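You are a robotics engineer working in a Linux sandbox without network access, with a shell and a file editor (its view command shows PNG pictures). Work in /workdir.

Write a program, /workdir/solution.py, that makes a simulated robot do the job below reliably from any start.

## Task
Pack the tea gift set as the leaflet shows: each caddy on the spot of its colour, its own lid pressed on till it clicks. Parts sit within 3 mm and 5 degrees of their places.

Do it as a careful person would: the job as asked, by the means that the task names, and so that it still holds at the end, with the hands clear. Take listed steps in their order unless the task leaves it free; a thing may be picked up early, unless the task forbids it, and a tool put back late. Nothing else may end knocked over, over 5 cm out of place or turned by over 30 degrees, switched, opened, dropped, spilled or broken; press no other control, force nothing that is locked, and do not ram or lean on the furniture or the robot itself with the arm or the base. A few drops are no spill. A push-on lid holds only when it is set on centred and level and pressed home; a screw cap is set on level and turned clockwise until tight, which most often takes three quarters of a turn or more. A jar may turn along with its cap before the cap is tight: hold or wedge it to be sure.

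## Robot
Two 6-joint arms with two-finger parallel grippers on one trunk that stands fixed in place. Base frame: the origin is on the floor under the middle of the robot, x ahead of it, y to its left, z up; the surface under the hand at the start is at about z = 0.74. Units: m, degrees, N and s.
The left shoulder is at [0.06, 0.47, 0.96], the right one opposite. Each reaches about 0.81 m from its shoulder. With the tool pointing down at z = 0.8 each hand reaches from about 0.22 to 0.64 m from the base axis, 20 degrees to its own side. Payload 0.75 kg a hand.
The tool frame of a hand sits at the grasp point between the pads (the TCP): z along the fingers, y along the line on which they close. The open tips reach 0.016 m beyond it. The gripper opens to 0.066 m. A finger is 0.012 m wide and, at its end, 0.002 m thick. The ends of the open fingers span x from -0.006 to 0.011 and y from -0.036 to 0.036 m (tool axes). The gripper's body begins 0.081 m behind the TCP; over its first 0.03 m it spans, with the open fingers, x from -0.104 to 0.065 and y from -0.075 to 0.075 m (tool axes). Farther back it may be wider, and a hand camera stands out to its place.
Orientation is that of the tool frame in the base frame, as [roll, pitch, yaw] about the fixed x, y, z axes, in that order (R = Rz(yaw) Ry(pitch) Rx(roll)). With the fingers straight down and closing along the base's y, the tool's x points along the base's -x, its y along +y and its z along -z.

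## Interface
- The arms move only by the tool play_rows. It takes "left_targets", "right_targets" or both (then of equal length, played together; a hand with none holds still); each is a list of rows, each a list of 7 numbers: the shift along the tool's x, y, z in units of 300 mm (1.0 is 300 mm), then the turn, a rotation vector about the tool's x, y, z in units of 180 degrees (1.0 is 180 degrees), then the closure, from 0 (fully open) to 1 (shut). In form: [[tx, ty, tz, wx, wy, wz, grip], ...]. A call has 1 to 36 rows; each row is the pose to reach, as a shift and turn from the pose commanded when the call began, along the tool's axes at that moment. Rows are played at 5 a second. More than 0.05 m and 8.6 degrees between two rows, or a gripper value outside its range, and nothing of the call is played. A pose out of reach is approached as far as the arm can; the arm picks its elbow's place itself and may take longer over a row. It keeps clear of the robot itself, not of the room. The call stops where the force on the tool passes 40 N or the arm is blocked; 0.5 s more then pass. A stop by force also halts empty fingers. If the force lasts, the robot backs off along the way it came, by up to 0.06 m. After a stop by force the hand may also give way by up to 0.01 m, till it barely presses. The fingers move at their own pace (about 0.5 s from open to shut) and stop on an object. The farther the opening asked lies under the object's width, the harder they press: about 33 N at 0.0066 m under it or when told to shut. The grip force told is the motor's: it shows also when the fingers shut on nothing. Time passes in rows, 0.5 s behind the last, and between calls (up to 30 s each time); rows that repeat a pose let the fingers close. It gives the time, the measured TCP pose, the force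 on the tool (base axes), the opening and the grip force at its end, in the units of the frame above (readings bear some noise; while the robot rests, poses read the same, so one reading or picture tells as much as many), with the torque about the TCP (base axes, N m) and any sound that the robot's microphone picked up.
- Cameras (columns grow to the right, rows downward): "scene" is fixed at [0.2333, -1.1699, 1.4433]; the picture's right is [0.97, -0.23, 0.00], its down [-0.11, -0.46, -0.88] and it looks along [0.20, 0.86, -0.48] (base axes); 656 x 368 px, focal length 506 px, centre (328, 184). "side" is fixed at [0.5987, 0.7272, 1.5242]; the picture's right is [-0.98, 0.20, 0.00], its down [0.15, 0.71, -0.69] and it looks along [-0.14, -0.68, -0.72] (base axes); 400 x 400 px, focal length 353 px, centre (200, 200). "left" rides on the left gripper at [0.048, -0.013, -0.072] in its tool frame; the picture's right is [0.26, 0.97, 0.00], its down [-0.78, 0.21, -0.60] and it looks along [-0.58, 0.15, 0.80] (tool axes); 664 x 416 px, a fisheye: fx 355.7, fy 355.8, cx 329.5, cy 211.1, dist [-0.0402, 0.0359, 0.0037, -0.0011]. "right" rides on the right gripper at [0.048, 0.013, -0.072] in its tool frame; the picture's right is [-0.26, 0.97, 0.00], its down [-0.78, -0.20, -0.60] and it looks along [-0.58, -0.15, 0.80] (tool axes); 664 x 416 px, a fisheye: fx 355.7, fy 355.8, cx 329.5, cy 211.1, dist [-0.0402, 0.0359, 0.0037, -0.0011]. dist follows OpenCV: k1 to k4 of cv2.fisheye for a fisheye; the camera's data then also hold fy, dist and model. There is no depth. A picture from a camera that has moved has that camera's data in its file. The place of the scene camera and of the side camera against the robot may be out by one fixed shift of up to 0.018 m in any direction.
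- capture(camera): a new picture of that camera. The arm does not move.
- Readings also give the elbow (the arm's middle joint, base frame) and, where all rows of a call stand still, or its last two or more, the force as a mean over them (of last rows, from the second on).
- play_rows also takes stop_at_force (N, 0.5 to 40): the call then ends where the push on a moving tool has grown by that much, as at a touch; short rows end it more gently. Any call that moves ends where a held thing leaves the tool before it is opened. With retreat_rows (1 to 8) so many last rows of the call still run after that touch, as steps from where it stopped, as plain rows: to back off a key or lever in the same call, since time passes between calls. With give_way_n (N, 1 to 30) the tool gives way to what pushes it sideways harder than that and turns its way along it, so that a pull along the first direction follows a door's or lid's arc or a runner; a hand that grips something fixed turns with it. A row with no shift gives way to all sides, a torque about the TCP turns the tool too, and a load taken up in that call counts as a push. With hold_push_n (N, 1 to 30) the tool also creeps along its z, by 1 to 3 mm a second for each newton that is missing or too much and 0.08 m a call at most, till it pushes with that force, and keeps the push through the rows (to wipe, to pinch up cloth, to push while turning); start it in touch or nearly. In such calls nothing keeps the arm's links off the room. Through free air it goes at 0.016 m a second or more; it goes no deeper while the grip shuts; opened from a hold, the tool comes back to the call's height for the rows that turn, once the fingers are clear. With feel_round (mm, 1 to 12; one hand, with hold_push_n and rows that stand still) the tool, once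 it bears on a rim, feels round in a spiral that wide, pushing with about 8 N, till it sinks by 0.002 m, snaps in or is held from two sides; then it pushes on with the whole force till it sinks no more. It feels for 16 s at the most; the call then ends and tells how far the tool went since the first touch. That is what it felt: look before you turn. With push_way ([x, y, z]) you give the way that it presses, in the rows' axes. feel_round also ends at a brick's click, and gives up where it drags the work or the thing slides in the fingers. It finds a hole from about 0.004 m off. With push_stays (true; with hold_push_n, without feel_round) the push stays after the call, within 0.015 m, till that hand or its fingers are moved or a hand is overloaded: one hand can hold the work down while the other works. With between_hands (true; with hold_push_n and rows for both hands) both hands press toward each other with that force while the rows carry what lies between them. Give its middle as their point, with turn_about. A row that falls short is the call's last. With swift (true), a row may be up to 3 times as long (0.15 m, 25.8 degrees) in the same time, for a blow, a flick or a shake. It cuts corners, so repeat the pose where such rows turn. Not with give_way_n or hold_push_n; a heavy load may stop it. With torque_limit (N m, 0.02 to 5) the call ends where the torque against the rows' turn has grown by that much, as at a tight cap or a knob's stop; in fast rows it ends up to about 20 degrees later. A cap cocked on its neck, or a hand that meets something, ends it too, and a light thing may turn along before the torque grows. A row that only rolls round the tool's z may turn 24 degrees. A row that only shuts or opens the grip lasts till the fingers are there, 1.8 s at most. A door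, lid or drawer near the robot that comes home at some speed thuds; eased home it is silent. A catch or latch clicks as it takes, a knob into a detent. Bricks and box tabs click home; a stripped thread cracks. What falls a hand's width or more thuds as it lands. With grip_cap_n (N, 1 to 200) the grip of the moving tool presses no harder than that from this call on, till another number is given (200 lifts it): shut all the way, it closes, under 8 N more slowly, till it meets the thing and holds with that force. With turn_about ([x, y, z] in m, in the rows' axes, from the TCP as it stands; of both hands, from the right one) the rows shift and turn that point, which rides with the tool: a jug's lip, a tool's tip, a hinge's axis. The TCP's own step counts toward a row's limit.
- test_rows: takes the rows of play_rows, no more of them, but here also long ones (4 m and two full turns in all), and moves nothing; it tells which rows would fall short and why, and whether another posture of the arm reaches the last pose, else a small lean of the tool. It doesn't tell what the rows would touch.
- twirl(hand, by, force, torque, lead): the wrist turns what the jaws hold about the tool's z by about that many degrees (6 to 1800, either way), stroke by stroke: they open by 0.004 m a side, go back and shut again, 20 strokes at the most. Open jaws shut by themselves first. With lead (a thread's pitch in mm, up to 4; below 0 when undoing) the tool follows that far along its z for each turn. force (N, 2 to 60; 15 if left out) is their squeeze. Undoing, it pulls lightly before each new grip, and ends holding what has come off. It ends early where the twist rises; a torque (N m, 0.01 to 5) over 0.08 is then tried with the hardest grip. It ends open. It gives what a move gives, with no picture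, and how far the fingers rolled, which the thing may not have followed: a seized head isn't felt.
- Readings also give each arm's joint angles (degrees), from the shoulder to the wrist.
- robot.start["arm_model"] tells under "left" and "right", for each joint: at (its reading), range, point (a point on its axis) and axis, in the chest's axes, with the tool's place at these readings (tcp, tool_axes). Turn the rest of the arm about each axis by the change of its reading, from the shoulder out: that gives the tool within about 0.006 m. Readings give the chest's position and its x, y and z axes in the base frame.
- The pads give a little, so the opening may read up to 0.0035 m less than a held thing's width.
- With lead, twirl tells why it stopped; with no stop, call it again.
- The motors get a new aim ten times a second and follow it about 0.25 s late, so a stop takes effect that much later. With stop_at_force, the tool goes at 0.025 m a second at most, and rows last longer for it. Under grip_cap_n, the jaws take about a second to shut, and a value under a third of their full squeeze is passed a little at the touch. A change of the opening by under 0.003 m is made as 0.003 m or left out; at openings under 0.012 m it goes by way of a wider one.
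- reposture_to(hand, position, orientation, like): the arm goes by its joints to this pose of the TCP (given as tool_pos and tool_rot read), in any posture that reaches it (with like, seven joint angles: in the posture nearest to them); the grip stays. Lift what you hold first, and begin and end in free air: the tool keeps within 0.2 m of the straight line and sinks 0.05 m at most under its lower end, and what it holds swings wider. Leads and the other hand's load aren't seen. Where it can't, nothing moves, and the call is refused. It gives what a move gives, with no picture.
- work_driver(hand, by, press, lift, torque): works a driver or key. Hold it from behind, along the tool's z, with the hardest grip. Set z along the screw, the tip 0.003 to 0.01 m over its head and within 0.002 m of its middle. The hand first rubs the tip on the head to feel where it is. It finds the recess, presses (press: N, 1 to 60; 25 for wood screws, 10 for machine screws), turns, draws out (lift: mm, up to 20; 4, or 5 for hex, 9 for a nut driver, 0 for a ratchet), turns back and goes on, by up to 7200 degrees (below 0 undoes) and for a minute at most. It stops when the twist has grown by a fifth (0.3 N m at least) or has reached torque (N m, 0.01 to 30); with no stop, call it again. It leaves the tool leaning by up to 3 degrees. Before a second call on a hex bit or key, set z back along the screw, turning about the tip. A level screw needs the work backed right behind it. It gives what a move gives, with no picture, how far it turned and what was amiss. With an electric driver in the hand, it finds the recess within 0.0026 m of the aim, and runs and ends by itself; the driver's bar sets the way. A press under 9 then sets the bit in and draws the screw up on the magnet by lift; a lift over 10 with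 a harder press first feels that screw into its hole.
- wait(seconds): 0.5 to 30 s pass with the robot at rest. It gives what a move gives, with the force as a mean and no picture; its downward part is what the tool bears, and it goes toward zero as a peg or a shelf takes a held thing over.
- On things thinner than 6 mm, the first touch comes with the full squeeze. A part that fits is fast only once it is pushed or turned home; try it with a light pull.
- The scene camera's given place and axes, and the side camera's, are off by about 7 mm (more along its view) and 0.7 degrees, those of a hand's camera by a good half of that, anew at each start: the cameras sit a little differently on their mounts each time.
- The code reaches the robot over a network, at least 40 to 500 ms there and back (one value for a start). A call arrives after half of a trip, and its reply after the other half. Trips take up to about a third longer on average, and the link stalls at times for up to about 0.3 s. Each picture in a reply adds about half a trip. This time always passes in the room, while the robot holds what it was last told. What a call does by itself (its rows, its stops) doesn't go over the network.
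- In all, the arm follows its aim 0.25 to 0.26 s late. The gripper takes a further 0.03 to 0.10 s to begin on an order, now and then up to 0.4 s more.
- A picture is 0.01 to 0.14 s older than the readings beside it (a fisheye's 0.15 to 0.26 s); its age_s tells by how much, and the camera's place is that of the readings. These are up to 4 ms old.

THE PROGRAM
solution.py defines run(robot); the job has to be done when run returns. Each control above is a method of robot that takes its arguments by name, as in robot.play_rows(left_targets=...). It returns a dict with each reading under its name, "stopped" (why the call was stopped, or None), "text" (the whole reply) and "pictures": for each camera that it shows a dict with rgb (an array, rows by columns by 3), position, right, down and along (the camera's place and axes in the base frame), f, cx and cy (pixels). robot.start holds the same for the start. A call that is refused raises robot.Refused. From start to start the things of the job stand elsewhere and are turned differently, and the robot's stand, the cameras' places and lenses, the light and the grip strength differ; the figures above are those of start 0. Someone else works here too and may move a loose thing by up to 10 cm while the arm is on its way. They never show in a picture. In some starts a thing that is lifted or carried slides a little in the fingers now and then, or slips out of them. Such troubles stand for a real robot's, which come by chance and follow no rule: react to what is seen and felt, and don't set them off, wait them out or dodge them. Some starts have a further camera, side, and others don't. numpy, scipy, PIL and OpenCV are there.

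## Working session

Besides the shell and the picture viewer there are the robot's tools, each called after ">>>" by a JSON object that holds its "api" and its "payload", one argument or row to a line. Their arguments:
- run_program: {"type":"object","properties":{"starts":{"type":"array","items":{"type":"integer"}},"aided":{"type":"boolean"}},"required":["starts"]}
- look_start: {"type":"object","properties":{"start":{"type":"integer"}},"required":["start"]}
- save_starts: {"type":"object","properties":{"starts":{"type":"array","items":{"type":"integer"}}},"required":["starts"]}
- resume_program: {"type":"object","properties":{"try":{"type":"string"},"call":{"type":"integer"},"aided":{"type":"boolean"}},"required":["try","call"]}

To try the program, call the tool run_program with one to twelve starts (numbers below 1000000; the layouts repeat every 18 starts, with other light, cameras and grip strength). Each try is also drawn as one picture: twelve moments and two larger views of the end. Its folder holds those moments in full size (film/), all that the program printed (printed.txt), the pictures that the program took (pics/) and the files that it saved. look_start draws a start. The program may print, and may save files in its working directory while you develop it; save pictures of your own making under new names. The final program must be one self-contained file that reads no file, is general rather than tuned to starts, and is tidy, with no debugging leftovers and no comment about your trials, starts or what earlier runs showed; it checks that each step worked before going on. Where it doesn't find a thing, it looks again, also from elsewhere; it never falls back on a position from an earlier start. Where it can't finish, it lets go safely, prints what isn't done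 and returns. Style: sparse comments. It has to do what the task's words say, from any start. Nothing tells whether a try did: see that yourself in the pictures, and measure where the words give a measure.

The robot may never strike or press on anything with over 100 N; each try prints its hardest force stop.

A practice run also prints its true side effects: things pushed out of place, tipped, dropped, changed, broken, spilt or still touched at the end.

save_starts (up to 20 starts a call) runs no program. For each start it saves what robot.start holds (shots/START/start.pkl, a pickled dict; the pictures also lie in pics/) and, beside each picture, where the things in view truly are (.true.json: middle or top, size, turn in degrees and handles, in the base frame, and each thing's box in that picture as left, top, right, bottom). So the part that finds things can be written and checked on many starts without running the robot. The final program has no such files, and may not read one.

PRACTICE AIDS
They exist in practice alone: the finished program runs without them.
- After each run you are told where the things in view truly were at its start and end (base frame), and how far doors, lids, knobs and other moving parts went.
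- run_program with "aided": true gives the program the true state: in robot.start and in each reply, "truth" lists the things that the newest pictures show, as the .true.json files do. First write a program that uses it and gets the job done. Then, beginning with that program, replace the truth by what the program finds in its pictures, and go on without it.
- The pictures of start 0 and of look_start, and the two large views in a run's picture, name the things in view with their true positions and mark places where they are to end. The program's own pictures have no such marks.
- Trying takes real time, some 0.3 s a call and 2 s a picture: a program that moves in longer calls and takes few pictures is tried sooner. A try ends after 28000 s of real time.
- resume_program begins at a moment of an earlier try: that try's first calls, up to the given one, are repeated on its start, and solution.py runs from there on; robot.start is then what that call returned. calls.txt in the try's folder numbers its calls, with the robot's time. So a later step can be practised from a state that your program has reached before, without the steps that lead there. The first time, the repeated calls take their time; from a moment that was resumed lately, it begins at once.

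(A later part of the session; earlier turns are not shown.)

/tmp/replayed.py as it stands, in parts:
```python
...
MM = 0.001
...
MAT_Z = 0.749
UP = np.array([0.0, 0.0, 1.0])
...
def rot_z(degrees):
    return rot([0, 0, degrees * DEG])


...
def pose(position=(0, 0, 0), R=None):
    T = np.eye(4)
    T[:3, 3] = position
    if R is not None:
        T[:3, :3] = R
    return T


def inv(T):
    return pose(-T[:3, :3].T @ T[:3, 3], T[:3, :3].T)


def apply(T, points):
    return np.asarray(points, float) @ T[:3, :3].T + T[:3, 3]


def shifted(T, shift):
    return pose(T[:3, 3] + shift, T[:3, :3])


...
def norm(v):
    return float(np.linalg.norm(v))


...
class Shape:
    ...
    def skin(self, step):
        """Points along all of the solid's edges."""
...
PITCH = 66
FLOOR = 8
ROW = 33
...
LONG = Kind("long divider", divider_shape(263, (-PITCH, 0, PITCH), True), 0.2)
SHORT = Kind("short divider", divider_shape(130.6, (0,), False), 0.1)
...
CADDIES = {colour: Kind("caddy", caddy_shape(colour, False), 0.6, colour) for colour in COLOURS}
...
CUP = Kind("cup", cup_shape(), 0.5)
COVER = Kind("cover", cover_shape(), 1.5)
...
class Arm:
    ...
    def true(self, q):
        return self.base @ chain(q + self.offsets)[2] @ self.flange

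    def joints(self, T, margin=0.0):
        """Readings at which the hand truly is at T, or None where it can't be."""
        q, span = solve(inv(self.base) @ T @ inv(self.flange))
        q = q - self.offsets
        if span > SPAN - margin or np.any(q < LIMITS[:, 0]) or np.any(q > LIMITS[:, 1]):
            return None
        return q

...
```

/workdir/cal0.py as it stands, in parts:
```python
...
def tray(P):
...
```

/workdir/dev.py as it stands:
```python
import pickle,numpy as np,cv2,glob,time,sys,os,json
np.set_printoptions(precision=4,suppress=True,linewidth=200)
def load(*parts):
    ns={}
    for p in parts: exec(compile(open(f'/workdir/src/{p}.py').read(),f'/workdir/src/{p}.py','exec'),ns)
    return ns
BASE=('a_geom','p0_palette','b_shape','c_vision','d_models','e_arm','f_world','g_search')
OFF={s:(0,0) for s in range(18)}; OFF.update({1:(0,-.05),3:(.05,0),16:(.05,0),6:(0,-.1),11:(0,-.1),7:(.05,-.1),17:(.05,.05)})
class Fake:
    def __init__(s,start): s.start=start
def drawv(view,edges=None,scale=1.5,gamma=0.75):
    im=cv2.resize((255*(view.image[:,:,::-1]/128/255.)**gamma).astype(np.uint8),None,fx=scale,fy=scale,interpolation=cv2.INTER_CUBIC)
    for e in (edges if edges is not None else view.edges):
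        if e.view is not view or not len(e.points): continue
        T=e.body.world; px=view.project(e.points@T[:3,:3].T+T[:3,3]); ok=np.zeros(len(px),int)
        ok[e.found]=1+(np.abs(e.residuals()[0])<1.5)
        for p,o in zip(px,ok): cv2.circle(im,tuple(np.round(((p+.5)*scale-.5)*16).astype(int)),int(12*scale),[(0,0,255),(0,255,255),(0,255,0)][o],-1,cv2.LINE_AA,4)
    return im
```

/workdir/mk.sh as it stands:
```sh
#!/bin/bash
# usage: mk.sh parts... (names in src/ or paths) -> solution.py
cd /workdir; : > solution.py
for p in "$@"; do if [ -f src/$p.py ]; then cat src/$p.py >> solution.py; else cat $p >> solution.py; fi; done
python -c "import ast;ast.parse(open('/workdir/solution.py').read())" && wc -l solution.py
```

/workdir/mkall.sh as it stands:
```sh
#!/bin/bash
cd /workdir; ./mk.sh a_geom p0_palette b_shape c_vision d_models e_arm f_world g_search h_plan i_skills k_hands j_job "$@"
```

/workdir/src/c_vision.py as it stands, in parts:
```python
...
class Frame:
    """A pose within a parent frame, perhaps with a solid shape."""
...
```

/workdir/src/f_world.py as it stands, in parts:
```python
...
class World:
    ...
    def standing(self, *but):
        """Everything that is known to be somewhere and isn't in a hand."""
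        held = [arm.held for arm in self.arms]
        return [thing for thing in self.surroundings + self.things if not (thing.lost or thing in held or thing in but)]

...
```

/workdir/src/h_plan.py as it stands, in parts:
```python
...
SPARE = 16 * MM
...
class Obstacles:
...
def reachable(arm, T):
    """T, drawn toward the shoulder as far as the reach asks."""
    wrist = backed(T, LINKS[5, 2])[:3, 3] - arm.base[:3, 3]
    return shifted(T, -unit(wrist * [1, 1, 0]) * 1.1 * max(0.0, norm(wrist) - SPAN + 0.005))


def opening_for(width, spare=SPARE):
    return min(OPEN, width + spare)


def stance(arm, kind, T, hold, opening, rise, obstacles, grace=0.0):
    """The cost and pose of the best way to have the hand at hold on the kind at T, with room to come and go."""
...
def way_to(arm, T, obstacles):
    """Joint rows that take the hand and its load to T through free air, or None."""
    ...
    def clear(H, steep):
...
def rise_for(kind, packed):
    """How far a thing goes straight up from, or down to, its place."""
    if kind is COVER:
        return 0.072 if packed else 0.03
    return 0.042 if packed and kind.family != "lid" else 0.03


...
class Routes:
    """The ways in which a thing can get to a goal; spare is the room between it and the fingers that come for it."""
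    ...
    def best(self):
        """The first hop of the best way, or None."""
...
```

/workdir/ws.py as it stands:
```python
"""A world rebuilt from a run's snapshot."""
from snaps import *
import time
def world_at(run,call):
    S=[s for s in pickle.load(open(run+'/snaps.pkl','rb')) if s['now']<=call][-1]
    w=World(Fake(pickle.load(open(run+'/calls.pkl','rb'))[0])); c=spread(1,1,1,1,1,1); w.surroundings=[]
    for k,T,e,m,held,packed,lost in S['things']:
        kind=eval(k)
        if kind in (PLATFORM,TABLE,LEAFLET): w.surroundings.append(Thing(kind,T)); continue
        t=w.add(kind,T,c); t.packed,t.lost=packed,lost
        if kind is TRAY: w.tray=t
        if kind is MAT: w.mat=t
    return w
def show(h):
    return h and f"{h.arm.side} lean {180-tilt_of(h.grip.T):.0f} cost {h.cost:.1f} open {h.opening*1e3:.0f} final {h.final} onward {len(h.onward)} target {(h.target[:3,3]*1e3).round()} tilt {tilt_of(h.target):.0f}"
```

```bash
cd /workdir && export OMP_NUM_THREADS=1 && cat snaps.py | head -30; cat > t68.py <<'EOF'
"""which kind of way the carries get"""
from ws import *
import sys, snaps
G=sys.modules[way_to.__module__].__dict__ if way_to.__module__ in sys.modules else way_to.__globals__
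G=way_to.__globals__
_paths=G['paths']; calls=[]
def paths(arm,T,steady):
    calls.append(steady); return _paths(arm,T,steady)
G['paths']=paths
for run in sys.argv[1:]:
    w=world_at(run,200)
    P=[(LONG,0,0,90),(SHORT,0,-PITCH,0),(SHORT,0,PITCH,0),(CADDIES['green'],ROW,1.5*PITCH,0),(CADDIES['black'],ROW,-1.5*PITCH,0),(CUP,-ROW,.5*PITCH,0),(COVER,0,0,90)]
    for kind,x,y,yaw in P:
        goal=w.tray.T@pose(np.multiply([x,y,FLOOR],MM),rot_z(yaw))
        for th in [t for t in w.things if t.kind is kind and not t.packed][:2]:
            hop=Routes(w,th,goal).best()
            if not hop: print(kind.name,'no hop'); continue
            arm=hop.arm; T0=th.T
            q=arm.joints(reachable(arm,shifted(hop.hand,.03*UP))); arm.q=q; arm.hand=Frame(arm.true(q)); arm.width=hop.grip.width
            th.T,th.parent,arm.held=inv(hop.hand)@th.T,arm.hand,th
            rise=rise_for(kind,hop.final); ob=Obstacles(w.standing())
            hand=stance(arm,kind,hop.target,inv(th.T),opening_for(arm.width),rise,ob,1.5*MM)[1]
            calls.clear(); t=time.process_time(); p=way_to(arm,shifted(hand,rise*UP),ob); t=time.process_time()-t
            load=apply(th.T,th.shape.skin(.015))
            if p:
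                Hs=[arm.true(q) for q in p]; low=[apply(H,load)[:,2].min()-MAT_Z for H in Hs]; d=[norm((H-Hs[-1])[:2,3]) for H in Hs]
                print(run[5:],kind.name,arm.side,hop.final,'modes',len(calls),'rows',len(p),f'{t:.1f}s','top',round(max(low)*1e3),'end',[(round(a*1e3),round(b*1e3)) for a,b in zip(d,low)][-9::2])
            else: print(kind.name,'no way')
            th.T,th.parent,arm.held=T0,None,None
EOF
ls runs | tail -10; python t68.py runs/029_start3004 runs/029_start2020 2>&1 | head -40
```

```text
"""Rebuilds fitted views from a run's snaps.pkl with the current src."""
from replay import *
from dev import *
NS=load(*BASE,'h_plan','i_skills','k_hands'); globals().update(NS)
class A: pass
def snaps(run,calls=None,skip=1):
    R=Replay(run); S={}
    for s in pickle.load(open(run+'/snaps.pkl','rb')): S[s['call']]=s
    for c in sorted(S)[::skip]:
        s=S[c]
        if calls is not None and c not in calls or c==0: continue
        hand=Frame(s['hand']); v=View(R.reply(c-1)['pictures'][s['side']],Frame(s['camera'],hand),[Frame(T,hand,FINGERS[g]) for T,g in zip(s['fingers'],(-1,1))],s['gain'])
        things=[]
        for k,T,e,m,held,packed,lost in s['things']:
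            t=Thing(eval(k),T); t.expected,t.matched,t.held,t.packed,t.lost=e,m,held,packed,lost
            if not lost: things.append(t)
        other=[Frame(T,None,sh) for T,sh in zip(s['other'],(FINGERS[-1],FINGERS[1],PALM,FOREARM))]
        v.things=things; v.scene=[b for b in things+other if v.shows(b)]; v.call=c; v.truth=R.log[c-1][2].get('truth'); v.tag=R.log[c-1][2]['tag']
        yield v
029_start2020
029_start2024
029_start2025
029_start2026
029_start3000
029_start3001
029_start3002
029_start3003
029_start3004
029_start3005
029_start3004 short divider right True modes 1 rows 35 0.1s top 138 end [(4, 138), (5, 123), (4, 93), (1, 70), (0, 50)]
029_start3004 short divider right True modes 1 rows 21 0.1s top 141 end [(64, 118), (32, 106), (10, 93), (1, 70), (0, 50)]
Traceback (most recent call last):
  File "/workdir/t68.py", line 23, in <module>
    calls.clear(); t=time.process_time(); p=way_to(arm,shifted(hand,rise*UP),ob); t=time.process_time()-t
                                                       ~~~~~~~^^^^^^^^^^^^^^
  File "/workdir/src/a_geom.py", line 58, in shifted
    return pose(T[:3, 3] + shift, T[:3, :3])
                ~^^^^^^^
TypeError: 'NoneType' object is not subscriptable
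```

```bash
cd /workdir && export OMP_NUM_THREADS=1 && sed -i 's/            if not hop: print(kind.name,.no hop.); continue/            if not hop or hop.onward: print(kind.name,"no hop",hop and show(hop)); continue/; s/w=world_at(run,200)/w=world_at(run,120)/' t68.py && python t68.py runs/029_start3004 runs/029_start2020 runs/029_start2024 runs/029_start2025 2>&1 | head -50
```

```text
029_start3004 short divider right True modes 1 rows 35 0.1s top 138 end [(4, 138), (5, 123), (4, 93), (1, 70), (0, 50)]
029_start3004 short divider right True modes 1 rows 34 0.1s top 138 end [(5, 138), (4, 124), (4, 94), (1, 70), (0, 50)]
029_start3004 short divider left True modes 1 rows 27 0.1s top 137 end [(27, 136), (11, 128), (4, 95), (1, 70), (0, 50)]
029_start3004 short divider left True modes 1 rows 26 0.1s top 137 end [(23, 136), (11, 130), (4, 96), (1, 70), (0, 50)]
green caddy no hop None
029_start3004 black caddy left False modes 1 rows 32 0.2s top 231 end [(27, 142), (15, 103), (7, 72), (3, 49), (0, 30)]
029_start3004 cup left True modes 1 rows 31 0.1s top 137 end [(17, 136), (10, 123), (4, 95), (1, 70), (0, 50)]
029_start3004 cup left True modes 1 rows 26 0.1s top 138 end [(20, 138), (11, 127), (4, 96), (1, 70), (0, 50)]
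029_start3004 cover right True modes 1 rows 36 0.2s top 287 end [(28, 188), (16, 151), (8, 123), (3, 100), (0, 80)]
029_start2020 short divider right True modes 1 rows 21 0.1s top 133 end [(42, 130), (22, 133), (9, 100), (3, 70), (0, 50)]
029_start2020 short divider right True modes 1 rows 22 0.1s top 133 end [(29, 131), (19, 132), (8, 98), (3, 70), (0, 50)]
029_start2020 short divider left True modes 1 rows 23 0.1s top 134 end [(30, 132), (16, 132), (8, 98), (3, 70), (0, 50)]
029_start2020 short divider left True modes 1 rows 24 0.2s top 135 end [(19, 133), (14, 131), (7, 96), (3, 70), (0, 50)]
029_start2020 green caddy left True modes 1 rows 16 0.2s top 134 end [(104, 125), (44, 134), (11, 105), (3, 71), (0, 50)]
029_start2020 black caddy right True modes 1 rows 20 0.2s top 131 end [(96, 129), (35, 131), (10, 100), (3, 70), (0, 50)]
029_start2020 cup left True modes 1 rows 24 0.2s top 134 end [(45, 133), (25, 130), (9, 97), (3, 70), (0, 50)]
029_start2020 cup left True modes 1 rows 19 0.2s top 133 end [(76, 128), (33, 133), (9, 99), (3, 70), (0, 50)]
029_start2020 cover right True modes 1 rows 42 0.2s top 210 end [(35, 176), (22, 145), (13, 120), (6, 99), (0, 80)]
029_start2024 short divider right True modes 1 rows 19 0.2s top 147 end [(49, 135), (19, 129), (1, 102), (0, 71), (0, 50)]
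029_start2024 short divider right True modes 1 rows 21 0.2s top 134 end [(51, 131), (24, 134), (8, 98), (3, 70), (0, 50)]
029_start2024 short divider left True modes 1 rows 2 0.0s top 54 end [(0, 54)]
029_start2024 short divider left True modes 1 rows 23 0.1s top 134 end [(39, 132), (18, 131), (7, 97), (3, 70), (0, 50)]
029_start2024 green caddy left True modes 1 rows 15 0.1s top 134 end [(117, 125), (47, 134), (11, 108), (3, 71), (0, 50)]
029_start2024 black caddy left False modes 1 rows 16 0.1s top 106 end [(88, 102), (45, 106), (12, 86), (3, 51), (0, 30)]
029_start2024 cup left True modes 1 rows 25 0.1s top 136 end [(35, 136), (21, 129), (8, 96), (3, 70), (0, 50)]
029_start2024 cup left True modes 1 rows 22 0.1s top 136 end [(80, 134), (29, 132), (9, 98), (3, 70), (0, 50)]
029_start2024 cover right True modes 1 rows 26 0.1s top 213 end [(51, 200), (27, 158), (14, 124), (5, 99), (0, 80)]
029_start2025 short divider right True modes 1 rows 20 0.1s top 160 end [(41, 139), (13, 131), (3, 100), (1, 70), (0, 50)]
029_start2025 short divider right True modes 1 rows 21 0.1s top 134 end [(51, 131), (24, 134), (8, 98), (3, 70), (0, 50)]
029_start2025 short divider left True modes 1 rows 2 0.1s top 61 end [(0, 61)]
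029_start2025 short divider left True modes 1 rows 23 0.1s top 135 end [(38, 133), (17, 132), (7, 97), (3, 70), (0, 50)]
029_start2025 green caddy left True modes 1 rows 18 0.1s top 138 end [(80, 131), (33, 138), (10, 103), (3, 71), (0, 50)]
029_start2025 black caddy left False modes 1 rows 23 1.1s top 146 end [(51, 146), (12, 117), (2, 77), (0, 50), (0, 30)]
029_start2025 cup left False modes 1 rows 33 0.1s top 148 end [(22, 138), (8, 103), (3, 73), (1, 50), (0, 30)]
029_start2025 cup left False modes 1 rows 18 0.1s top 111 end [(114, 108), (47, 111), (10, 83), (3, 51), (0, 30)]
029_start2025 cover right True modes 1 rows 29 0.1s top 212 end [(46, 195), (26, 155), (13, 123), (5, 99), (0, 80)]
```

```bash
cd /workdir && export OMP_NUM_THREADS=1 && cat > t69.py <<'EOF'
from ws import *
w=world_at('runs/029_start3004',120)
th=[t for t in w.things if t.kind is CADDIES['green']][0]
goal=w.tray.T@pose(np.multiply([ROW,1.5*PITCH,FLOOR],MM))
print(th.T[:3,3],goal[:3,3])
for spare in (SPARE,6*MM):
    r=Routes(w,th,goal,0,spare); print(len(r.here),len(r.there),show(r.best()))
print([(t.kind.name,(t.centre*1e3).round()) for t in w.things if norm(t.centre-th.centre)<.15])
EOF
python t69.py | head
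```

```text
[0.6904 0.2732 0.7498] [0.7186 0.0556 0.757 ]
12 0 None
12 0 None
[('green caddy', array([690., 273., 778.])), ('green lid', array([657., 367., 756.])), ('cup', array([696., 168., 773.])), ('cup', array([577., 319., 773.]))]
```

```bash
cd /workdir && ./mkall.sh exp/log.py && python3 -m py_compile solution.py && wc -l solution.py
```

```text
2524 solution.py
2524 solution.py
```

>>> {"api": "run_program", "payload": {
  "starts": [2013,3004,2027,2028,2029,2030,2031,2032,2033,2034,2035,2036],
  "aided": true
}}

```text
start 2013: the program ran to its end; ended at 1257 s after 605 calls; force stops 0; side effects: none; picture: runs/030_start2013/film.png
truly, at the start (base frame, m): long divider middle [0.485, -0.22, 0.765], turned 0.0 degrees; short divider middle [0.33, -0.02, 0.765], turned -90.0 degrees; short divider middle [0.37, -0.02, 0.765], turned -90.0 degrees; short divider middle [0.41, -0.02, 0.765], turned -90.0 degrees; green tea caddy middle [0.626, 0.309, 0.778], turned 163.0 degrees; tea cup middle [0.605, 0.195, 0.773], turned -90.0 degrees; blue tea caddy middle [0.45, 0.285, 0.778], turned -174.0 degrees; tea cup middle [0.6, 0.474, 0.764], turned -10.0 degrees; orange tea caddy middle [0.309, 0.127, 0.778], turned 97.0 degrees; tea cup middle [0.445, 0.195, 0.773], turned -90.0 degrees; black tea caddy middle [0.351, 0.301, 0.778], turned -6.0 degrees; tea cup middle [0.365, 0.195, 0.773], turned -90.0 degrees; case cover middle [0.584, -0.363, 0.803], turned 176.0 degrees; green caddy lid middle [0.624, 0.392, 0.756], turned -88.0 degrees; blue caddy lid middle [0.525, 0.365, 0.756], turned 90.0 degrees; orange caddy lid middle [0.524, 0.219, 0.756], turned -157.0 degrees
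truly, at the end (base frame, m): long divider middle [0.537, -0.02, 0.773], turned 90.0 degrees; short divider middle [0.537, -0.086, 0.773], turned 180.0 degrees; short divider middle [0.537, 0.046, 0.773], turned 0.0 degrees; short divider middle [0.537, -0.02, 0.773], turned 180.0 degrees; green tea caddy middle [0.57, 0.078, 0.786], turned 133.0 degrees; tea cup middle [0.504, -0.054, 0.781], turned -105.0 degrees; blue tea caddy middle [0.571, 0.012, 0.786], turned -98.0 degrees; tea cup middle [0.505, -0.119, 0.781], turned -128.0 degrees; orange tea caddy middle [0.572, -0.054, 0.786], turned 67.0 degrees; tea cup middle [0.504, 0.013, 0.781], turned -75.0 degrees; black tea caddy middle [0.573, -0.118, 0.786], turned -51.0 degrees; tea cup middle [0.505, 0.078, 0.781], turned -90.0 degrees; case cover middle [0.537, -0.02, 0.811], turned -90.0 degrees; green caddy lid middle [0.57, 0.078, 0.812], turned -118.0 degrees; blue caddy lid middle [0.571, 0.012, 0.812], turned 145.0 degrees; orange caddy lid middle [0.572, -0.054, 0.812], turned -83.0 degrees

start 3004: the program ran to its end; ended at 1082 s after 556 calls; force stops 0; side effects: none; picture: runs/030_start3004/film.png
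truly, at the start (base frame, m): long divider middle [0.535, -0.22, 0.765], turned 0.0 degrees; short divider middle [0.38, -0.02, 0.765], turned -90.0 degrees; short divider middle [0.42, -0.02, 0.765], turned -90.0 degrees; short divider middle [0.46, -0.02, 0.765], turned -90.0 degrees; green tea caddy middle [0.688, 0.271, 0.778], turned -74.0 degrees; tea cup middle [0.575, 0.317, 0.773], turned -65.0 degrees; blue tea caddy middle [0.554, 0.446, 0.774], turned -139.0 degrees; tea cup middle [0.693, 0.166, 0.773], turned 19.0 degrees; orange tea caddy middle [0.486, 0.205, 0.778], turned -94.0 degrees; tea cup middle [0.407, 0.123, 0.773], turned 32.0 degrees; black tea caddy middle [0.641, 0.448, 0.774], turned 34.0 degrees; tea cup middle [0.399, 0.243, 0.773], turned -140.0 degrees; case cover middle [0.538, -0.4, 0.803], turned 172.0 degrees; green caddy lid middle [0.655, 0.365, 0.756], turned 90.0 degrees; blue caddy lid middle [0.383, 0.436, 0.755], turned 96.0 degrees; orange caddy lid middle [0.493, 0.335, 0.756], turned 128.0 degrees
truly, at the end (base frame, m): long divider middle [0.587, -0.02, 0.773], turned 90.0 degrees; short divider middle [0.587, -0.086, 0.773], turned 180.0 degrees; short divider middle [0.587, 0.046, 0.773], turned 0.0 degrees; short divider middle [0.587, -0.02, 0.773], turned 180.0 degrees; green tea caddy middle [0.622, 0.079, 0.786], turned -104.0 degrees; tea cup middle [0.556, -0.118, 0.781], turned -111.0 degrees; blue tea caddy middle [0.621, 0.013, 0.786], turned 72.0 degrees; tea cup middle [0.555, -0.053, 0.781], turned -11.0 degrees; orange tea caddy middle [0.621, -0.053, 0.786], turned -125.0 degrees; tea cup middle [0.555, 0.013, 0.781], turned 2.0 degrees; black tea caddy middle [0.62, -0.12, 0.786], turned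 -54.0 degrees; tea cup middle [0.555, 0.08, 0.781], turned -124.0 degrees; case cover middle [0.587, -0.021, 0.811], turned -90.0 degrees; green caddy lid middle [0.622, 0.079, 0.812], turned 105.0 degrees; blue caddy lid middle [0.621, 0.013, 0.812], turned -39.0 degrees; orange caddy lid middle [0.621, -0.053, 0.812], turned 67.0 degrees

start 2027: the program ran to its end; ended at 1235 s after 635 calls; force stops 0; side effects: none; picture: runs/030_start2027/film.png
truly, at the start (base frame, m): long divider middle [0.485, -0.32, 0.765], turned 0.0 degrees; short divider middle [0.33, -0.12, 0.765], turned -90.0 degrees; short divider middle [0.37, -0.12, 0.765], turned -90.0 degrees; short divider middle [0.41, -0.12, 0.765], turned -90.0 degrees; green tea caddy middle [0.413, 0.025, 0.778], turned -19.0 degrees; tea cup middle [0.633, 0.08, 0.773], turned -106.0 degrees; blue tea caddy middle [0.496, 0.185, 0.778], turned 118.0 degrees; tea cup middle [0.546, 0.069, 0.773], turned -176.0 degrees; orange tea caddy middle [0.613, 0.166, 0.778], turned 3.0 degrees; tea cup middle [0.604, 0.259, 0.773], turned -74.0 degrees; black tea caddy middle [0.399, 0.344, 0.775], turned -133.0 degrees; tea cup middle [0.336, 0.029, 0.773], turned 78.0 degrees; case cover middle [0.513, -0.507, 0.803], turned 141.0 degrees; green caddy lid middle [0.505, 0.342, 0.753], turned 136.0 degrees; blue caddy lid middle [0.525, 0.265, 0.756], turned 90.0 degrees; orange caddy lid middle [0.377, 0.163, 0.756], turned 6.0 degrees
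truly, at the end (base frame, m): long divider middle [0.539, -0.12, 0.773], turned 90.0 degrees; short divider middle [0.539, -0.186, 0.773], turned 180.0 degrees; short divider middle [0.539, -0.121, 0.773], turned 180.0 degrees; short divider middle [0.539, -0.054, 0.773], turned 180.0 degrees; green tea caddy middle [0.573, -0.022, 0.786], turned -20.0 degrees; tea cup middle [0.506, -0.153, 0.781], turned 148.0 degrees; blue tea caddy middle [0.572, -0.088, 0.786], turned 88.0 degrees; tea cup middle [0.507, -0.022, 0.781], turned 169.0 degrees; orange tea caddy middle [0.571, -0.153, 0.786], turned -41.0 degrees; tea cup middle [0.506, -0.219, 0.781], turned -134.0 degrees; black tea caddy middle [0.572, -0.218, 0.786], turned 139.0 degrees; tea cup middle [0.507, -0.087, 0.781], turned 63.0 degrees; case cover middle [0.538, -0.121, 0.811], turned -90.0 degrees; green caddy lid middle [0.573, -0.022, 0.812], turned -1.0 degrees; blue caddy lid middle [0.572, -0.088, 0.812], turned 32.0 degrees; orange caddy lid middle [0.571, -0.153, 0.812], turned 24.0 degrees

start 2028: the program ran to its end; ended at 1097 s after 513 calls; force stops 0; side effects: none; picture: runs/030_start2028/film.png
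truly, at the start (base frame, m): long divider middle [0.485, -0.22, 0.765], turned 0.0 degrees; short divider middle [0.33, -0.02, 0.765], turned -90.0 degrees; short divider middle [0.37, -0.02, 0.765], turned -90.0 degrees; short divider middle [0.41, -0.02, 0.765], turned -90.0 degrees; green tea caddy middle [0.656, 0.356, 0.778], turned 60.0 degrees; tea cup middle [0.61, 0.45, 0.765], turned -96.0 degrees; blue tea caddy middle [0.553, 0.289, 0.778], turned 54.0 degrees; tea cup middle [0.527, 0.185, 0.773], turned -102.0 degrees; orange tea caddy middle [0.452, 0.265, 0.778], turned -33.0 degrees; tea cup middle [0.414, 0.173, 0.773], turned -118.0 degrees; black tea caddy middle [0.326, 0.263, 0.778], turned 17.0 degrees; tea cup middle [0.325, 0.18, 0.773], turned 154.0 degrees; case cover middle [0.536, -0.415, 0.803], turned -42.0 degrees; green caddy lid middle [0.506, 0.442, 0.753], turned 28.0 degrees; blue caddy lid middle [0.525, 0.365, 0.756], turned 90.0 degrees; orange caddy lid middle [0.421, 0.388, 0.756], turned -86.0 degrees
truly, at the end (base frame, m): long divider middle [0.539, -0.021, 0.773], turned 90.0 degrees; short divider middle [0.539, -0.086, 0.773], turned 180.0 degrees; short divider middle [0.538, 0.046, 0.773], turned 0.0 degrees; short divider middle [0.538, -0.021, 0.773], turned 179.0 degrees; green tea caddy middle [0.573, 0.077, 0.786], turned 29.0 degrees; tea cup middle [0.506, -0.12, 0.781], turned -157.0 degrees; blue tea caddy middle [0.571, 0.012, 0.786], turned -67.0 degrees; tea cup middle [0.505, 0.013, 0.781], turned -117.0 degrees; orange tea caddy middle [0.571, -0.054, 0.786], turned -63.0 degrees; tea cup middle [0.506, -0.054, 0.781], turned -30.0 degrees; black tea caddy middle [0.571, -0.119, 0.786], turned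 2.0 degrees; tea cup middle [0.506, 0.078, 0.781], turned 153.0 degrees; case cover middle [0.539, -0.021, 0.811], turned 90.0 degrees; green caddy lid middle [0.573, 0.077, 0.812], turned -63.0 degrees; blue caddy lid middle [0.571, 0.012, 0.812], turned -31.0 degrees; orange caddy lid middle [0.571, -0.054, 0.812], turned -41.0 degrees

start 2029: the program ran to its end; ended at 1133 s after 564 calls; force stops 0; side effects: none; picture: runs/030_start2029/film.png
truly, at the start (base frame, m): long divider middle [0.485, -0.22, 0.765], turned 0.0 degrees; short divider middle [0.33, -0.02, 0.765], turned -90.0 degrees; short divider middle [0.37, -0.02, 0.765], turned -90.0 degrees; short divider middle [0.41, -0.02, 0.765], turned -90.0 degrees; green tea caddy middle [0.56, 0.265, 0.778], turned 151.0 degrees; tea cup middle [0.658, 0.287, 0.773], turned 82.0 degrees; blue tea caddy middle [0.324, 0.376, 0.778], turned -159.0 degrees; tea cup middle [0.489, 0.19, 0.773], turned -92.0 degrees; orange tea caddy middle [0.413, 0.428, 0.778], turned 84.0 degrees; tea cup middle [0.41, 0.117, 0.773], turned -18.0 degrees; black tea caddy middle [0.336, 0.275, 0.778], turned -15.0 degrees; tea cup middle [0.346, 0.199, 0.773], turned -29.0 degrees; case cover middle [0.466, -0.427, 0.803], turned -59.0 degrees; green caddy lid middle [0.641, 0.181, 0.756], turned 68.0 degrees; blue caddy lid middle [0.53, 0.41, 0.756], turned -104.0 degrees; orange caddy lid middle [0.62, 0.449, 0.752], turned -151.0 degrees
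truly, at the end (base frame, m): long divider middle [0.538, -0.02, 0.773], turned 90.0 degrees; short divider middle [0.538, -0.087, 0.773], turned 180.0 degrees; short divider middle [0.537, 0.046, 0.773], turned 0.0 degrees; short divider middle [0.538, -0.021, 0.773], turned 180.0 degrees; green tea caddy middle [0.571, 0.078, 0.786], turned 121.0 degrees; tea cup middle [0.505, -0.119, 0.781], turned 28.0 degrees; blue tea caddy middle [0.571, 0.013, 0.786], turned 97.0 degrees; tea cup middle [0.506, -0.053, 0.781], turned -137.0 degrees; orange tea caddy middle [0.57, -0.053, 0.786], turned 10.0 degrees; tea cup middle [0.505, 0.013, 0.781], turned -18.0 degrees; black tea caddy middle [0.572, -0.118, 0.786], turned -56.0 degrees; tea cup middle [0.505, 0.078, 0.781], turned -30.0 degrees; case cover middle [0.538, -0.021, 0.811], turned 90.0 degrees; green caddy lid middle [0.571, 0.078, 0.812], turned 71.0 degrees; blue caddy lid middle [0.571, 0.013, 0.812], turned 121.0 degrees; orange caddy lid middle [0.57, -0.053, 0.812], turned -146.0 degrees

start 2030: the program ran to its end; ended at 1080 s after 527 calls; force stops 0; side effects: none; picture: runs/030_start2030/film.png
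truly, at the start (base frame, m): long divider middle [0.485, -0.22, 0.765], turned 0.0 degrees; short divider middle [0.33, -0.02, 0.765], turned -90.0 degrees; short divider middle [0.37, -0.02, 0.765], turned -90.0 degrees; short divider middle [0.41, -0.02, 0.765], turned -90.0 degrees; green tea caddy middle [0.641, 0.274, 0.778], turned -20.0 degrees; tea cup middle [0.53, 0.45, 0.764], turned 21.0 degrees; blue tea caddy middle [0.452, 0.21, 0.778], turned 71.0 degrees; tea cup middle [0.551, 0.18, 0.773], turned 14.0 degrees; orange tea caddy middle [0.417, 0.451, 0.774], turned 65.0 degrees; tea cup middle [0.362, 0.308, 0.773], turned 159.0 degrees; black tea caddy middle [0.368, 0.16, 0.778], turned 21.0 degrees; tea cup middle [0.454, 0.297, 0.773], turned 86.0 degrees; case cover middle [0.541, -0.379, 0.803], turned -165.0 degrees; green caddy lid middle [0.656, 0.418, 0.754], turned -88.0 degrees; blue caddy lid middle [0.538, 0.25, 0.756], turned 1.0 degrees; orange caddy lid middle [0.445, 0.365, 0.756], turned 90.0 degrees
truly, at the end (base frame, m): long divider middle [0.539, -0.019, 0.773], turned 90.0 degrees; short divider middle [0.54, -0.085, 0.773], turned -180.0 degrees; short divider middle [0.538, 0.047, 0.773], turned 0.0 degrees; short divider middle [0.539, -0.019, 0.773], turned 180.0 degrees; green tea caddy middle [0.572, 0.079, 0.786], turned -50.0 degrees; tea cup middle [0.506, -0.118, 0.781], turned -40.0 degrees; blue tea caddy middle [0.572, 0.014, 0.786], turned 161.0 degrees; tea cup middle [0.506, 0.013, 0.781], turned -1.0 degrees; orange tea caddy middle [0.572, -0.052, 0.786], turned -9.0 degrees; tea cup middle [0.506, 0.08, 0.781], turned 145.0 degrees; black tea caddy middle [0.572, -0.117, 0.786], turned 6.0 degrees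; tea cup middle [0.506, -0.052, 0.781], turned 161.0 degrees; case cover middle [0.538, -0.02, 0.811], turned -90.0 degrees; green caddy lid middle [0.572, 0.079, 0.812], turned -136.0 degrees; blue caddy lid middle [0.572, 0.014, 0.812], turned 76.0 degrees; orange caddy lid middle [0.572, -0.052, 0.812], turned 120.0 degrees

start 2031: the program ran to its end; ended at 1566 s after 671 calls; force stops 0; side effects: none; picture: runs/030_start2031/film.png
truly, at the start (base frame, m): long divider middle [0.485, -0.22, 0.765], turned 0.0 degrees; short divider middle [0.33, -0.02, 0.765], turned -90.0 degrees; short divider middle [0.37, -0.02, 0.765], turned -90.0 degrees; short divider middle [0.41, -0.02, 0.765], turned -90.0 degrees; green tea caddy middle [0.626, 0.309, 0.778], turned 163.0 degrees; tea cup middle [0.605, 0.195, 0.773], turned -90.0 degrees; blue tea caddy middle [0.45, 0.285, 0.778], turned -174.0 degrees; tea cup middle [0.6, 0.474, 0.764], turned -10.0 degrees; orange tea caddy middle [0.309, 0.127, 0.778], turned 97.0 degrees; tea cup middle [0.445, 0.195, 0.773], turned -90.0 degrees; black tea caddy middle [0.351, 0.301, 0.778], turned -6.0 degrees; tea cup middle [0.365, 0.195, 0.773], turned -90.0 degrees; case cover middle [0.584, -0.363, 0.803], turned 176.0 degrees; green caddy lid middle [0.624, 0.392, 0.756], turned -88.0 degrees; blue caddy lid middle [0.525, 0.365, 0.756], turned 90.0 degrees; orange caddy lid middle [0.524, 0.219, 0.756], turned -157.0 degrees
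truly, at the end (base frame, m): long divider middle [0.538, -0.02, 0.773], turned 90.0 degrees; short divider middle [0.538, -0.086, 0.773], turned -180.0 degrees; short divider middle [0.538, 0.047, 0.773], turned 0.0 degrees; short divider middle [0.538, -0.02, 0.773], turned -180.0 degrees; green tea caddy middle [0.571, 0.079, 0.786], turned 133.0 degrees; tea cup middle [0.506, 0.013, 0.781], turned -105.0 degrees; blue tea caddy middle [0.571, 0.013, 0.786], turned -98.0 degrees; tea cup middle [0.506, -0.119, 0.781], turned -89.0 degrees; orange tea caddy middle [0.572, -0.052, 0.786], turned 71.0 degrees; tea cup middle [0.505, 0.078, 0.781], turned -111.0 degrees; black tea caddy middle [0.572, -0.119, 0.786], turned -51.0 degrees; tea cup middle [0.505, -0.052, 0.781], turned 0.0 degrees; case cover middle [0.537, -0.021, 0.811], turned -90.0 degrees; green caddy lid middle [0.571, 0.079, 0.812], turned -118.0 degrees; blue caddy lid middle [0.571, 0.013, 0.812], turned 149.0 degrees; orange caddy lid middle [0.572, -0.052, 0.812], turned -83.0 degrees

start 2032: the program ran to its end; ended at 1517 s after 698 calls; force stops 1, the hardest at 40 N; side effects: none; picture: runs/030_start2032/film.png
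truly, at the start (base frame, m): long divider middle [0.535, -0.22, 0.765], turned 0.0 degrees; short divider middle [0.38, -0.02, 0.765], turned -90.0 degrees; short divider middle [0.42, -0.02, 0.765], turned -90.0 degrees; short divider middle [0.46, -0.02, 0.765], turned -90.0 degrees; green tea caddy middle [0.688, 0.271, 0.778], turned -74.0 degrees; tea cup middle [0.575, 0.317, 0.773], turned -65.0 degrees; blue tea caddy middle [0.554, 0.446, 0.774], turned -139.0 degrees; tea cup middle [0.693, 0.166, 0.773], turned 19.0 degrees; orange tea caddy middle [0.486, 0.205, 0.778], turned -95.0 degrees; tea cup middle [0.407, 0.123, 0.773], turned 32.0 degrees; black tea caddy middle [0.641, 0.448, 0.774], turned 34.0 degrees; tea cup middle [0.399, 0.243, 0.773], turned -140.0 degrees; case cover middle [0.538, -0.4, 0.803], turned 172.0 degrees; green caddy lid middle [0.655, 0.365, 0.756], turned 90.0 degrees; blue caddy lid middle [0.383, 0.435, 0.755], turned 96.0 degrees; orange caddy lid middle [0.493, 0.335, 0.756], turned 128.0 degrees
truly, at the end (base frame, m): long divider middle [0.582, -0.006, 0.773], turned 90.0 degrees; short divider middle [0.583, -0.072, 0.773], turned -180.0 degrees; short divider middle [0.581, 0.06, 0.773], turned 1.0 degrees; short divider middle [0.582, -0.006, 0.773], turned -180.0 degrees; green tea caddy middle [0.615, 0.093, 0.786], turned -104.0 degrees; tea cup middle [0.575, 0.317, 0.773], turned -65.0 degrees; blue tea caddy middle [0.615, 0.027, 0.786], turned 88.0 degrees; tea cup middle [0.693, 0.166, 0.773], turned 19.0 degrees; orange tea caddy middle [0.616, -0.038, 0.786], turned -140.0 degrees; tea cup middle [0.461, 0.234, 0.773], turned 48.0 degrees; black tea caddy middle [0.486, 0.056, 0.773], turned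 176.0 degrees; tea cup middle [0.399, 0.243, 0.773], turned -140.0 degrees; case cover middle [0.538, -0.4, 0.803], turned 172.0 degrees; green caddy lid middle [0.655, 0.365, 0.756], turned 90.0 degrees; blue caddy lid middle [0.383, 0.436, 0.754], turned 96.0 degrees; orange caddy lid middle [0.493, 0.335, 0.756], turned 128.0 degrees
Stopped: there is no way to pack the black caddy. Not packed: black caddy, green lid, blue lid, orange lid, black lid, cup, cup, cup, cup, cover.

start 2033: the program ran to its end; ended at 1388 s after 719 calls; force stops 0; side effects: none; picture: runs/030_start2033/film.png
truly, at the start (base frame, m): long divider middle [0.535, -0.17, 0.765], turned 0.0 degrees; short divider middle [0.38, 0.03, 0.765], turned -90.0 degrees; short divider middle [0.42, 0.03, 0.765], turned -90.0 degrees; short divider middle [0.46, 0.03, 0.765], turned -90.0 degrees; green tea caddy middle [0.535, 0.245, 0.778], turned -109.0 degrees; tea cup middle [0.669, 0.286, 0.773], turned -15.0 degrees; blue tea caddy middle [0.575, 0.33, 0.778], turned -90.0 degrees; tea cup middle [0.368, 0.166, 0.773], turned 103.0 degrees; orange tea caddy middle [0.483, 0.323, 0.778], turned -162.0 degrees; tea cup middle [0.471, 0.532, 0.764], turned 179.0 degrees; black tea caddy middle [0.363, 0.356, 0.778], turned 161.0 degrees; tea cup middle [0.415, 0.245, 0.773], turned -90.0 degrees; case cover middle [0.507, -0.379, 0.803], turned -136.0 degrees; green caddy lid middle [0.594, 0.423, 0.756], turned 71.0 degrees; blue caddy lid middle [0.695, 0.487, 0.753], turned -35.0 degrees; orange caddy lid middle [0.506, 0.405, 0.756], turned 58.0 degrees
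truly, at the end (base frame, m): long divider middle [0.588, 0.03, 0.773], turned 90.0 degrees; short divider middle [0.588, 0.096, 0.773], turned 0.0 degrees; short divider middle [0.588, -0.036, 0.773], turned 180.0 degrees; short divider middle [0.588, 0.03, 0.773], turned 0.0 degrees; green tea caddy middle [0.622, 0.129, 0.786], turned -110.0 degrees; tea cup middle [0.555, -0.069, 0.781], turned -75.0 degrees; blue tea caddy middle [0.621, 0.063, 0.786], turned -30.0 degrees; tea cup middle [0.555, -0.002, 0.781], turned 13.0 degrees; orange tea caddy middle [0.621, -0.002, 0.786], turned 92.0 degrees; tea cup middle [0.556, 0.129, 0.781], turned -39.0 degrees; black tea caddy middle [0.621, -0.068, 0.786], turned 116.0 degrees; tea cup middle [0.556, 0.063, 0.781], turned -75.0 degrees; case cover middle [0.588, 0.029, 0.811], turned -90.0 degrees; green caddy lid middle [0.622, 0.129, 0.812], turned 42.0 degrees; blue caddy lid middle [0.621, 0.063, 0.812], turned -96.0 degrees; orange caddy lid middle [0.621, -0.002, 0.812], turned -78.0 degrees

start 2034: the program ran to its end; ended at 1052 s after 514 calls; force stops 0; side effects: none; picture: runs/030_start2034/film.png
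truly, at the start (base frame, m): long divider middle [0.485, -0.22, 0.765], turned 0.0 degrees; short divider middle [0.33, -0.02, 0.765], turned -90.0 degrees; short divider middle [0.37, -0.02, 0.765], turned -90.0 degrees; short divider middle [0.41, -0.02, 0.765], turned -90.0 degrees; green tea caddy middle [0.518, 0.427, 0.778], turned -141.0 degrees; tea cup middle [0.639, 0.237, 0.773], turned 40.0 degrees; blue tea caddy middle [0.525, 0.28, 0.778], turned -90.0 degrees; tea cup middle [0.525, 0.195, 0.773], turned -90.0 degrees; orange tea caddy middle [0.619, 0.444, 0.775], turned 30.0 degrees; tea cup middle [0.431, 0.208, 0.773], turned 61.0 degrees; black tea caddy middle [0.423, 0.378, 0.778], turned -74.0 degrees; tea cup middle [0.31, 0.414, 0.773], turned 24.0 degrees; case cover middle [0.487, -0.41, 0.803], turned -1.0 degrees; green caddy lid middle [0.597, 0.329, 0.756], turned 73.0 degrees; blue caddy lid middle [0.325, 0.342, 0.756], turned -86.0 degrees; orange caddy lid middle [0.355, 0.186, 0.756], turned -81.0 degrees
truly, at the end (base frame, m): long divider middle [0.539, -0.02, 0.773], turned 90.0 degrees; short divider middle [0.539, -0.086, 0.773], turned -180.0 degrees; short divider middle [0.538, 0.046, 0.773], turned 0.0 degrees; short divider middle [0.538, -0.02, 0.773], turned -180.0 degrees; green tea caddy middle [0.572, 0.08, 0.786], turned 174.0 degrees; tea cup middle [0.506, 0.079, 0.781], turned 10.0 degrees; blue tea caddy middle [0.573, 0.013, 0.786], turned -150.0 degrees; tea cup middle [0.506, 0.013, 0.781], turned -104.0 degrees; orange tea caddy middle [0.572, -0.052, 0.786], turned -58.0 degrees; tea cup middle [0.506, -0.053, 0.781], turned 16.0 degrees; black tea caddy middle [0.572, -0.118, 0.786], turned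 -133.0 degrees; tea cup middle [0.506, -0.118, 0.781], turned -21.0 degrees; case cover middle [0.539, -0.02, 0.811], turned 90.0 degrees; green caddy lid middle [0.572, 0.08, 0.812], turned 59.0 degrees; blue caddy lid middle [0.573, 0.013, 0.812], turned -175.0 degrees; orange caddy lid middle [0.572, -0.052, 0.812], turned 174.0 degrees

start 2035: the program ran to its end; ended at 1164 s after 575 calls; force stops 0; side effects: none; picture: runs/030_start2035/film.png
truly, at the start (base frame, m): long divider middle [0.485, -0.27, 0.765], turned 0.0 degrees; short divider middle [0.33, -0.07, 0.765], turned -90.0 degrees; short divider middle [0.37, -0.07, 0.765], turned -90.0 degrees; short divider middle [0.41, -0.07, 0.765], turned -90.0 degrees; green tea caddy middle [0.445, 0.267, 0.778], turned 146.0 degrees; tea cup middle [0.603, 0.164, 0.773], turned 12.0 degrees; blue tea caddy middle [0.679, 0.299, 0.775], turned -165.0 degrees; tea cup middle [0.399, 0.438, 0.763], turned -15.0 degrees; orange tea caddy middle [0.441, 0.151, 0.778], turned -26.0 degrees; tea cup middle [0.381, 0.043, 0.773], turned 75.0 degrees; black tea caddy middle [0.321, 0.222, 0.778], turned -15.0 degrees; tea cup middle [0.345, -0.186, 0.773], turned 54.0 degrees; case cover middle [0.518, -0.457, 0.803], turned 172.0 degrees; green caddy lid middle [0.534, 0.313, 0.756], turned -122.0 degrees; blue caddy lid middle [0.466, 0.4, 0.752], turned -1.0 degrees; orange caddy lid middle [0.579, 0.395, 0.753], turned 111.0 degrees
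truly, at the end (base frame, m): long divider middle [0.539, -0.071, 0.773], turned 90.0 degrees; short divider middle [0.539, -0.137, 0.773], turned 180.0 degrees; short divider middle [0.539, -0.071, 0.773], turned -180.0 degrees; short divider middle [0.539, -0.005, 0.773], turned 180.0 degrees; green tea caddy middle [0.572, 0.029, 0.786], turned 87.0 degrees; tea cup middle [0.507, 0.028, 0.781], turned -2.0 degrees; blue tea caddy middle [0.572, -0.036, 0.786], turned 165.0 degrees; tea cup middle [0.507, -0.169, 0.781], turned -138.0 degrees; orange tea caddy middle [0.573, -0.102, 0.786], turned -25.0 degrees; tea cup middle [0.507, -0.037, 0.781], turned 61.0 degrees; black tea caddy middle [0.572, -0.168, 0.786], turned -29.0 degrees; tea cup middle [0.507, -0.103, 0.781], turned 54.0 degrees; case cover middle [0.539, -0.071, 0.811], turned -90.0 degrees; green caddy lid middle [0.572, 0.029, 0.812], turned 179.0 degrees; blue caddy lid middle [0.572, -0.036, 0.812], turned -135.0 degrees; orange caddy lid middle [0.573, -0.102, 0.812], turned 20.0 degrees

start 2036: the program ran to its end; ended at 1041 s after 526 calls; force stops 0; side effects: none; picture: runs/030_start2036/film.png
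truly, at the start (base frame, m): long divider middle [0.485, -0.22, 0.765], turned 0.0 degrees; short divider middle [0.33, -0.02, 0.765], turned -90.0 degrees; short divider middle [0.37, -0.02, 0.765], turned -90.0 degrees; short divider middle [0.41, -0.02, 0.765], turned -90.0 degrees; green tea caddy middle [0.605, 0.28, 0.778], turned -90.0 degrees; tea cup middle [0.589, 0.176, 0.773], turned -80.0 degrees; blue tea caddy middle [0.525, 0.28, 0.778], turned -90.0 degrees; tea cup middle [0.373, 0.449, 0.764], turned 15.0 degrees; orange tea caddy middle [0.388, 0.29, 0.778], turned 0.0 degrees; tea cup middle [0.362, 0.373, 0.773], turned 165.0 degrees; black tea caddy middle [0.361, 0.122, 0.778], turned 43.0 degrees; tea cup middle [0.349, 0.215, 0.773], turned -141.0 degrees; case cover middle [0.474, -0.38, 0.803], turned -15.0 degrees; green caddy lid middle [0.643, 0.436, 0.754], turned 112.0 degrees; blue caddy lid middle [0.517, 0.396, 0.756], turned 52.0 degrees; orange caddy lid middle [0.445, 0.365, 0.756], turned 90.0 degrees
truly, at the end (base frame, m): long divider middle [0.539, -0.02, 0.773], turned 90.0 degrees; short divider middle [0.538, -0.086, 0.773], turned 180.0 degrees; short divider middle [0.538, 0.047, 0.773], turned 0.0 degrees; short divider middle [0.538, -0.02, 0.773], turned -180.0 degrees; green tea caddy middle [0.572, 0.079, 0.786], turned -125.0 degrees; tea cup middle [0.506, 0.014, 0.781], turned -95.0 degrees; blue tea caddy middle [0.572, 0.013, 0.786], turned 149.0 degrees; tea cup middle [0.507, -0.118, 0.781], turned -39.0 degrees; orange tea caddy middle [0.572, -0.052, 0.786], turned -46.0 degrees; tea cup middle [0.506, 0.079, 0.781], turned 135.0 degrees; black tea caddy middle [0.571, -0.118, 0.786], turned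 34.0 degrees; tea cup middle [0.506, -0.052, 0.781], turned 126.0 degrees; case cover middle [0.538, -0.02, 0.811], turned 90.0 degrees; green caddy lid middle [0.572, 0.079, 0.812], turned 49.0 degrees; blue caddy lid middle [0.572, 0.013, 0.812], turned 111.0 degrees; orange caddy lid middle [0.572, -0.052, 0.812], turned -47.0 degrees
```

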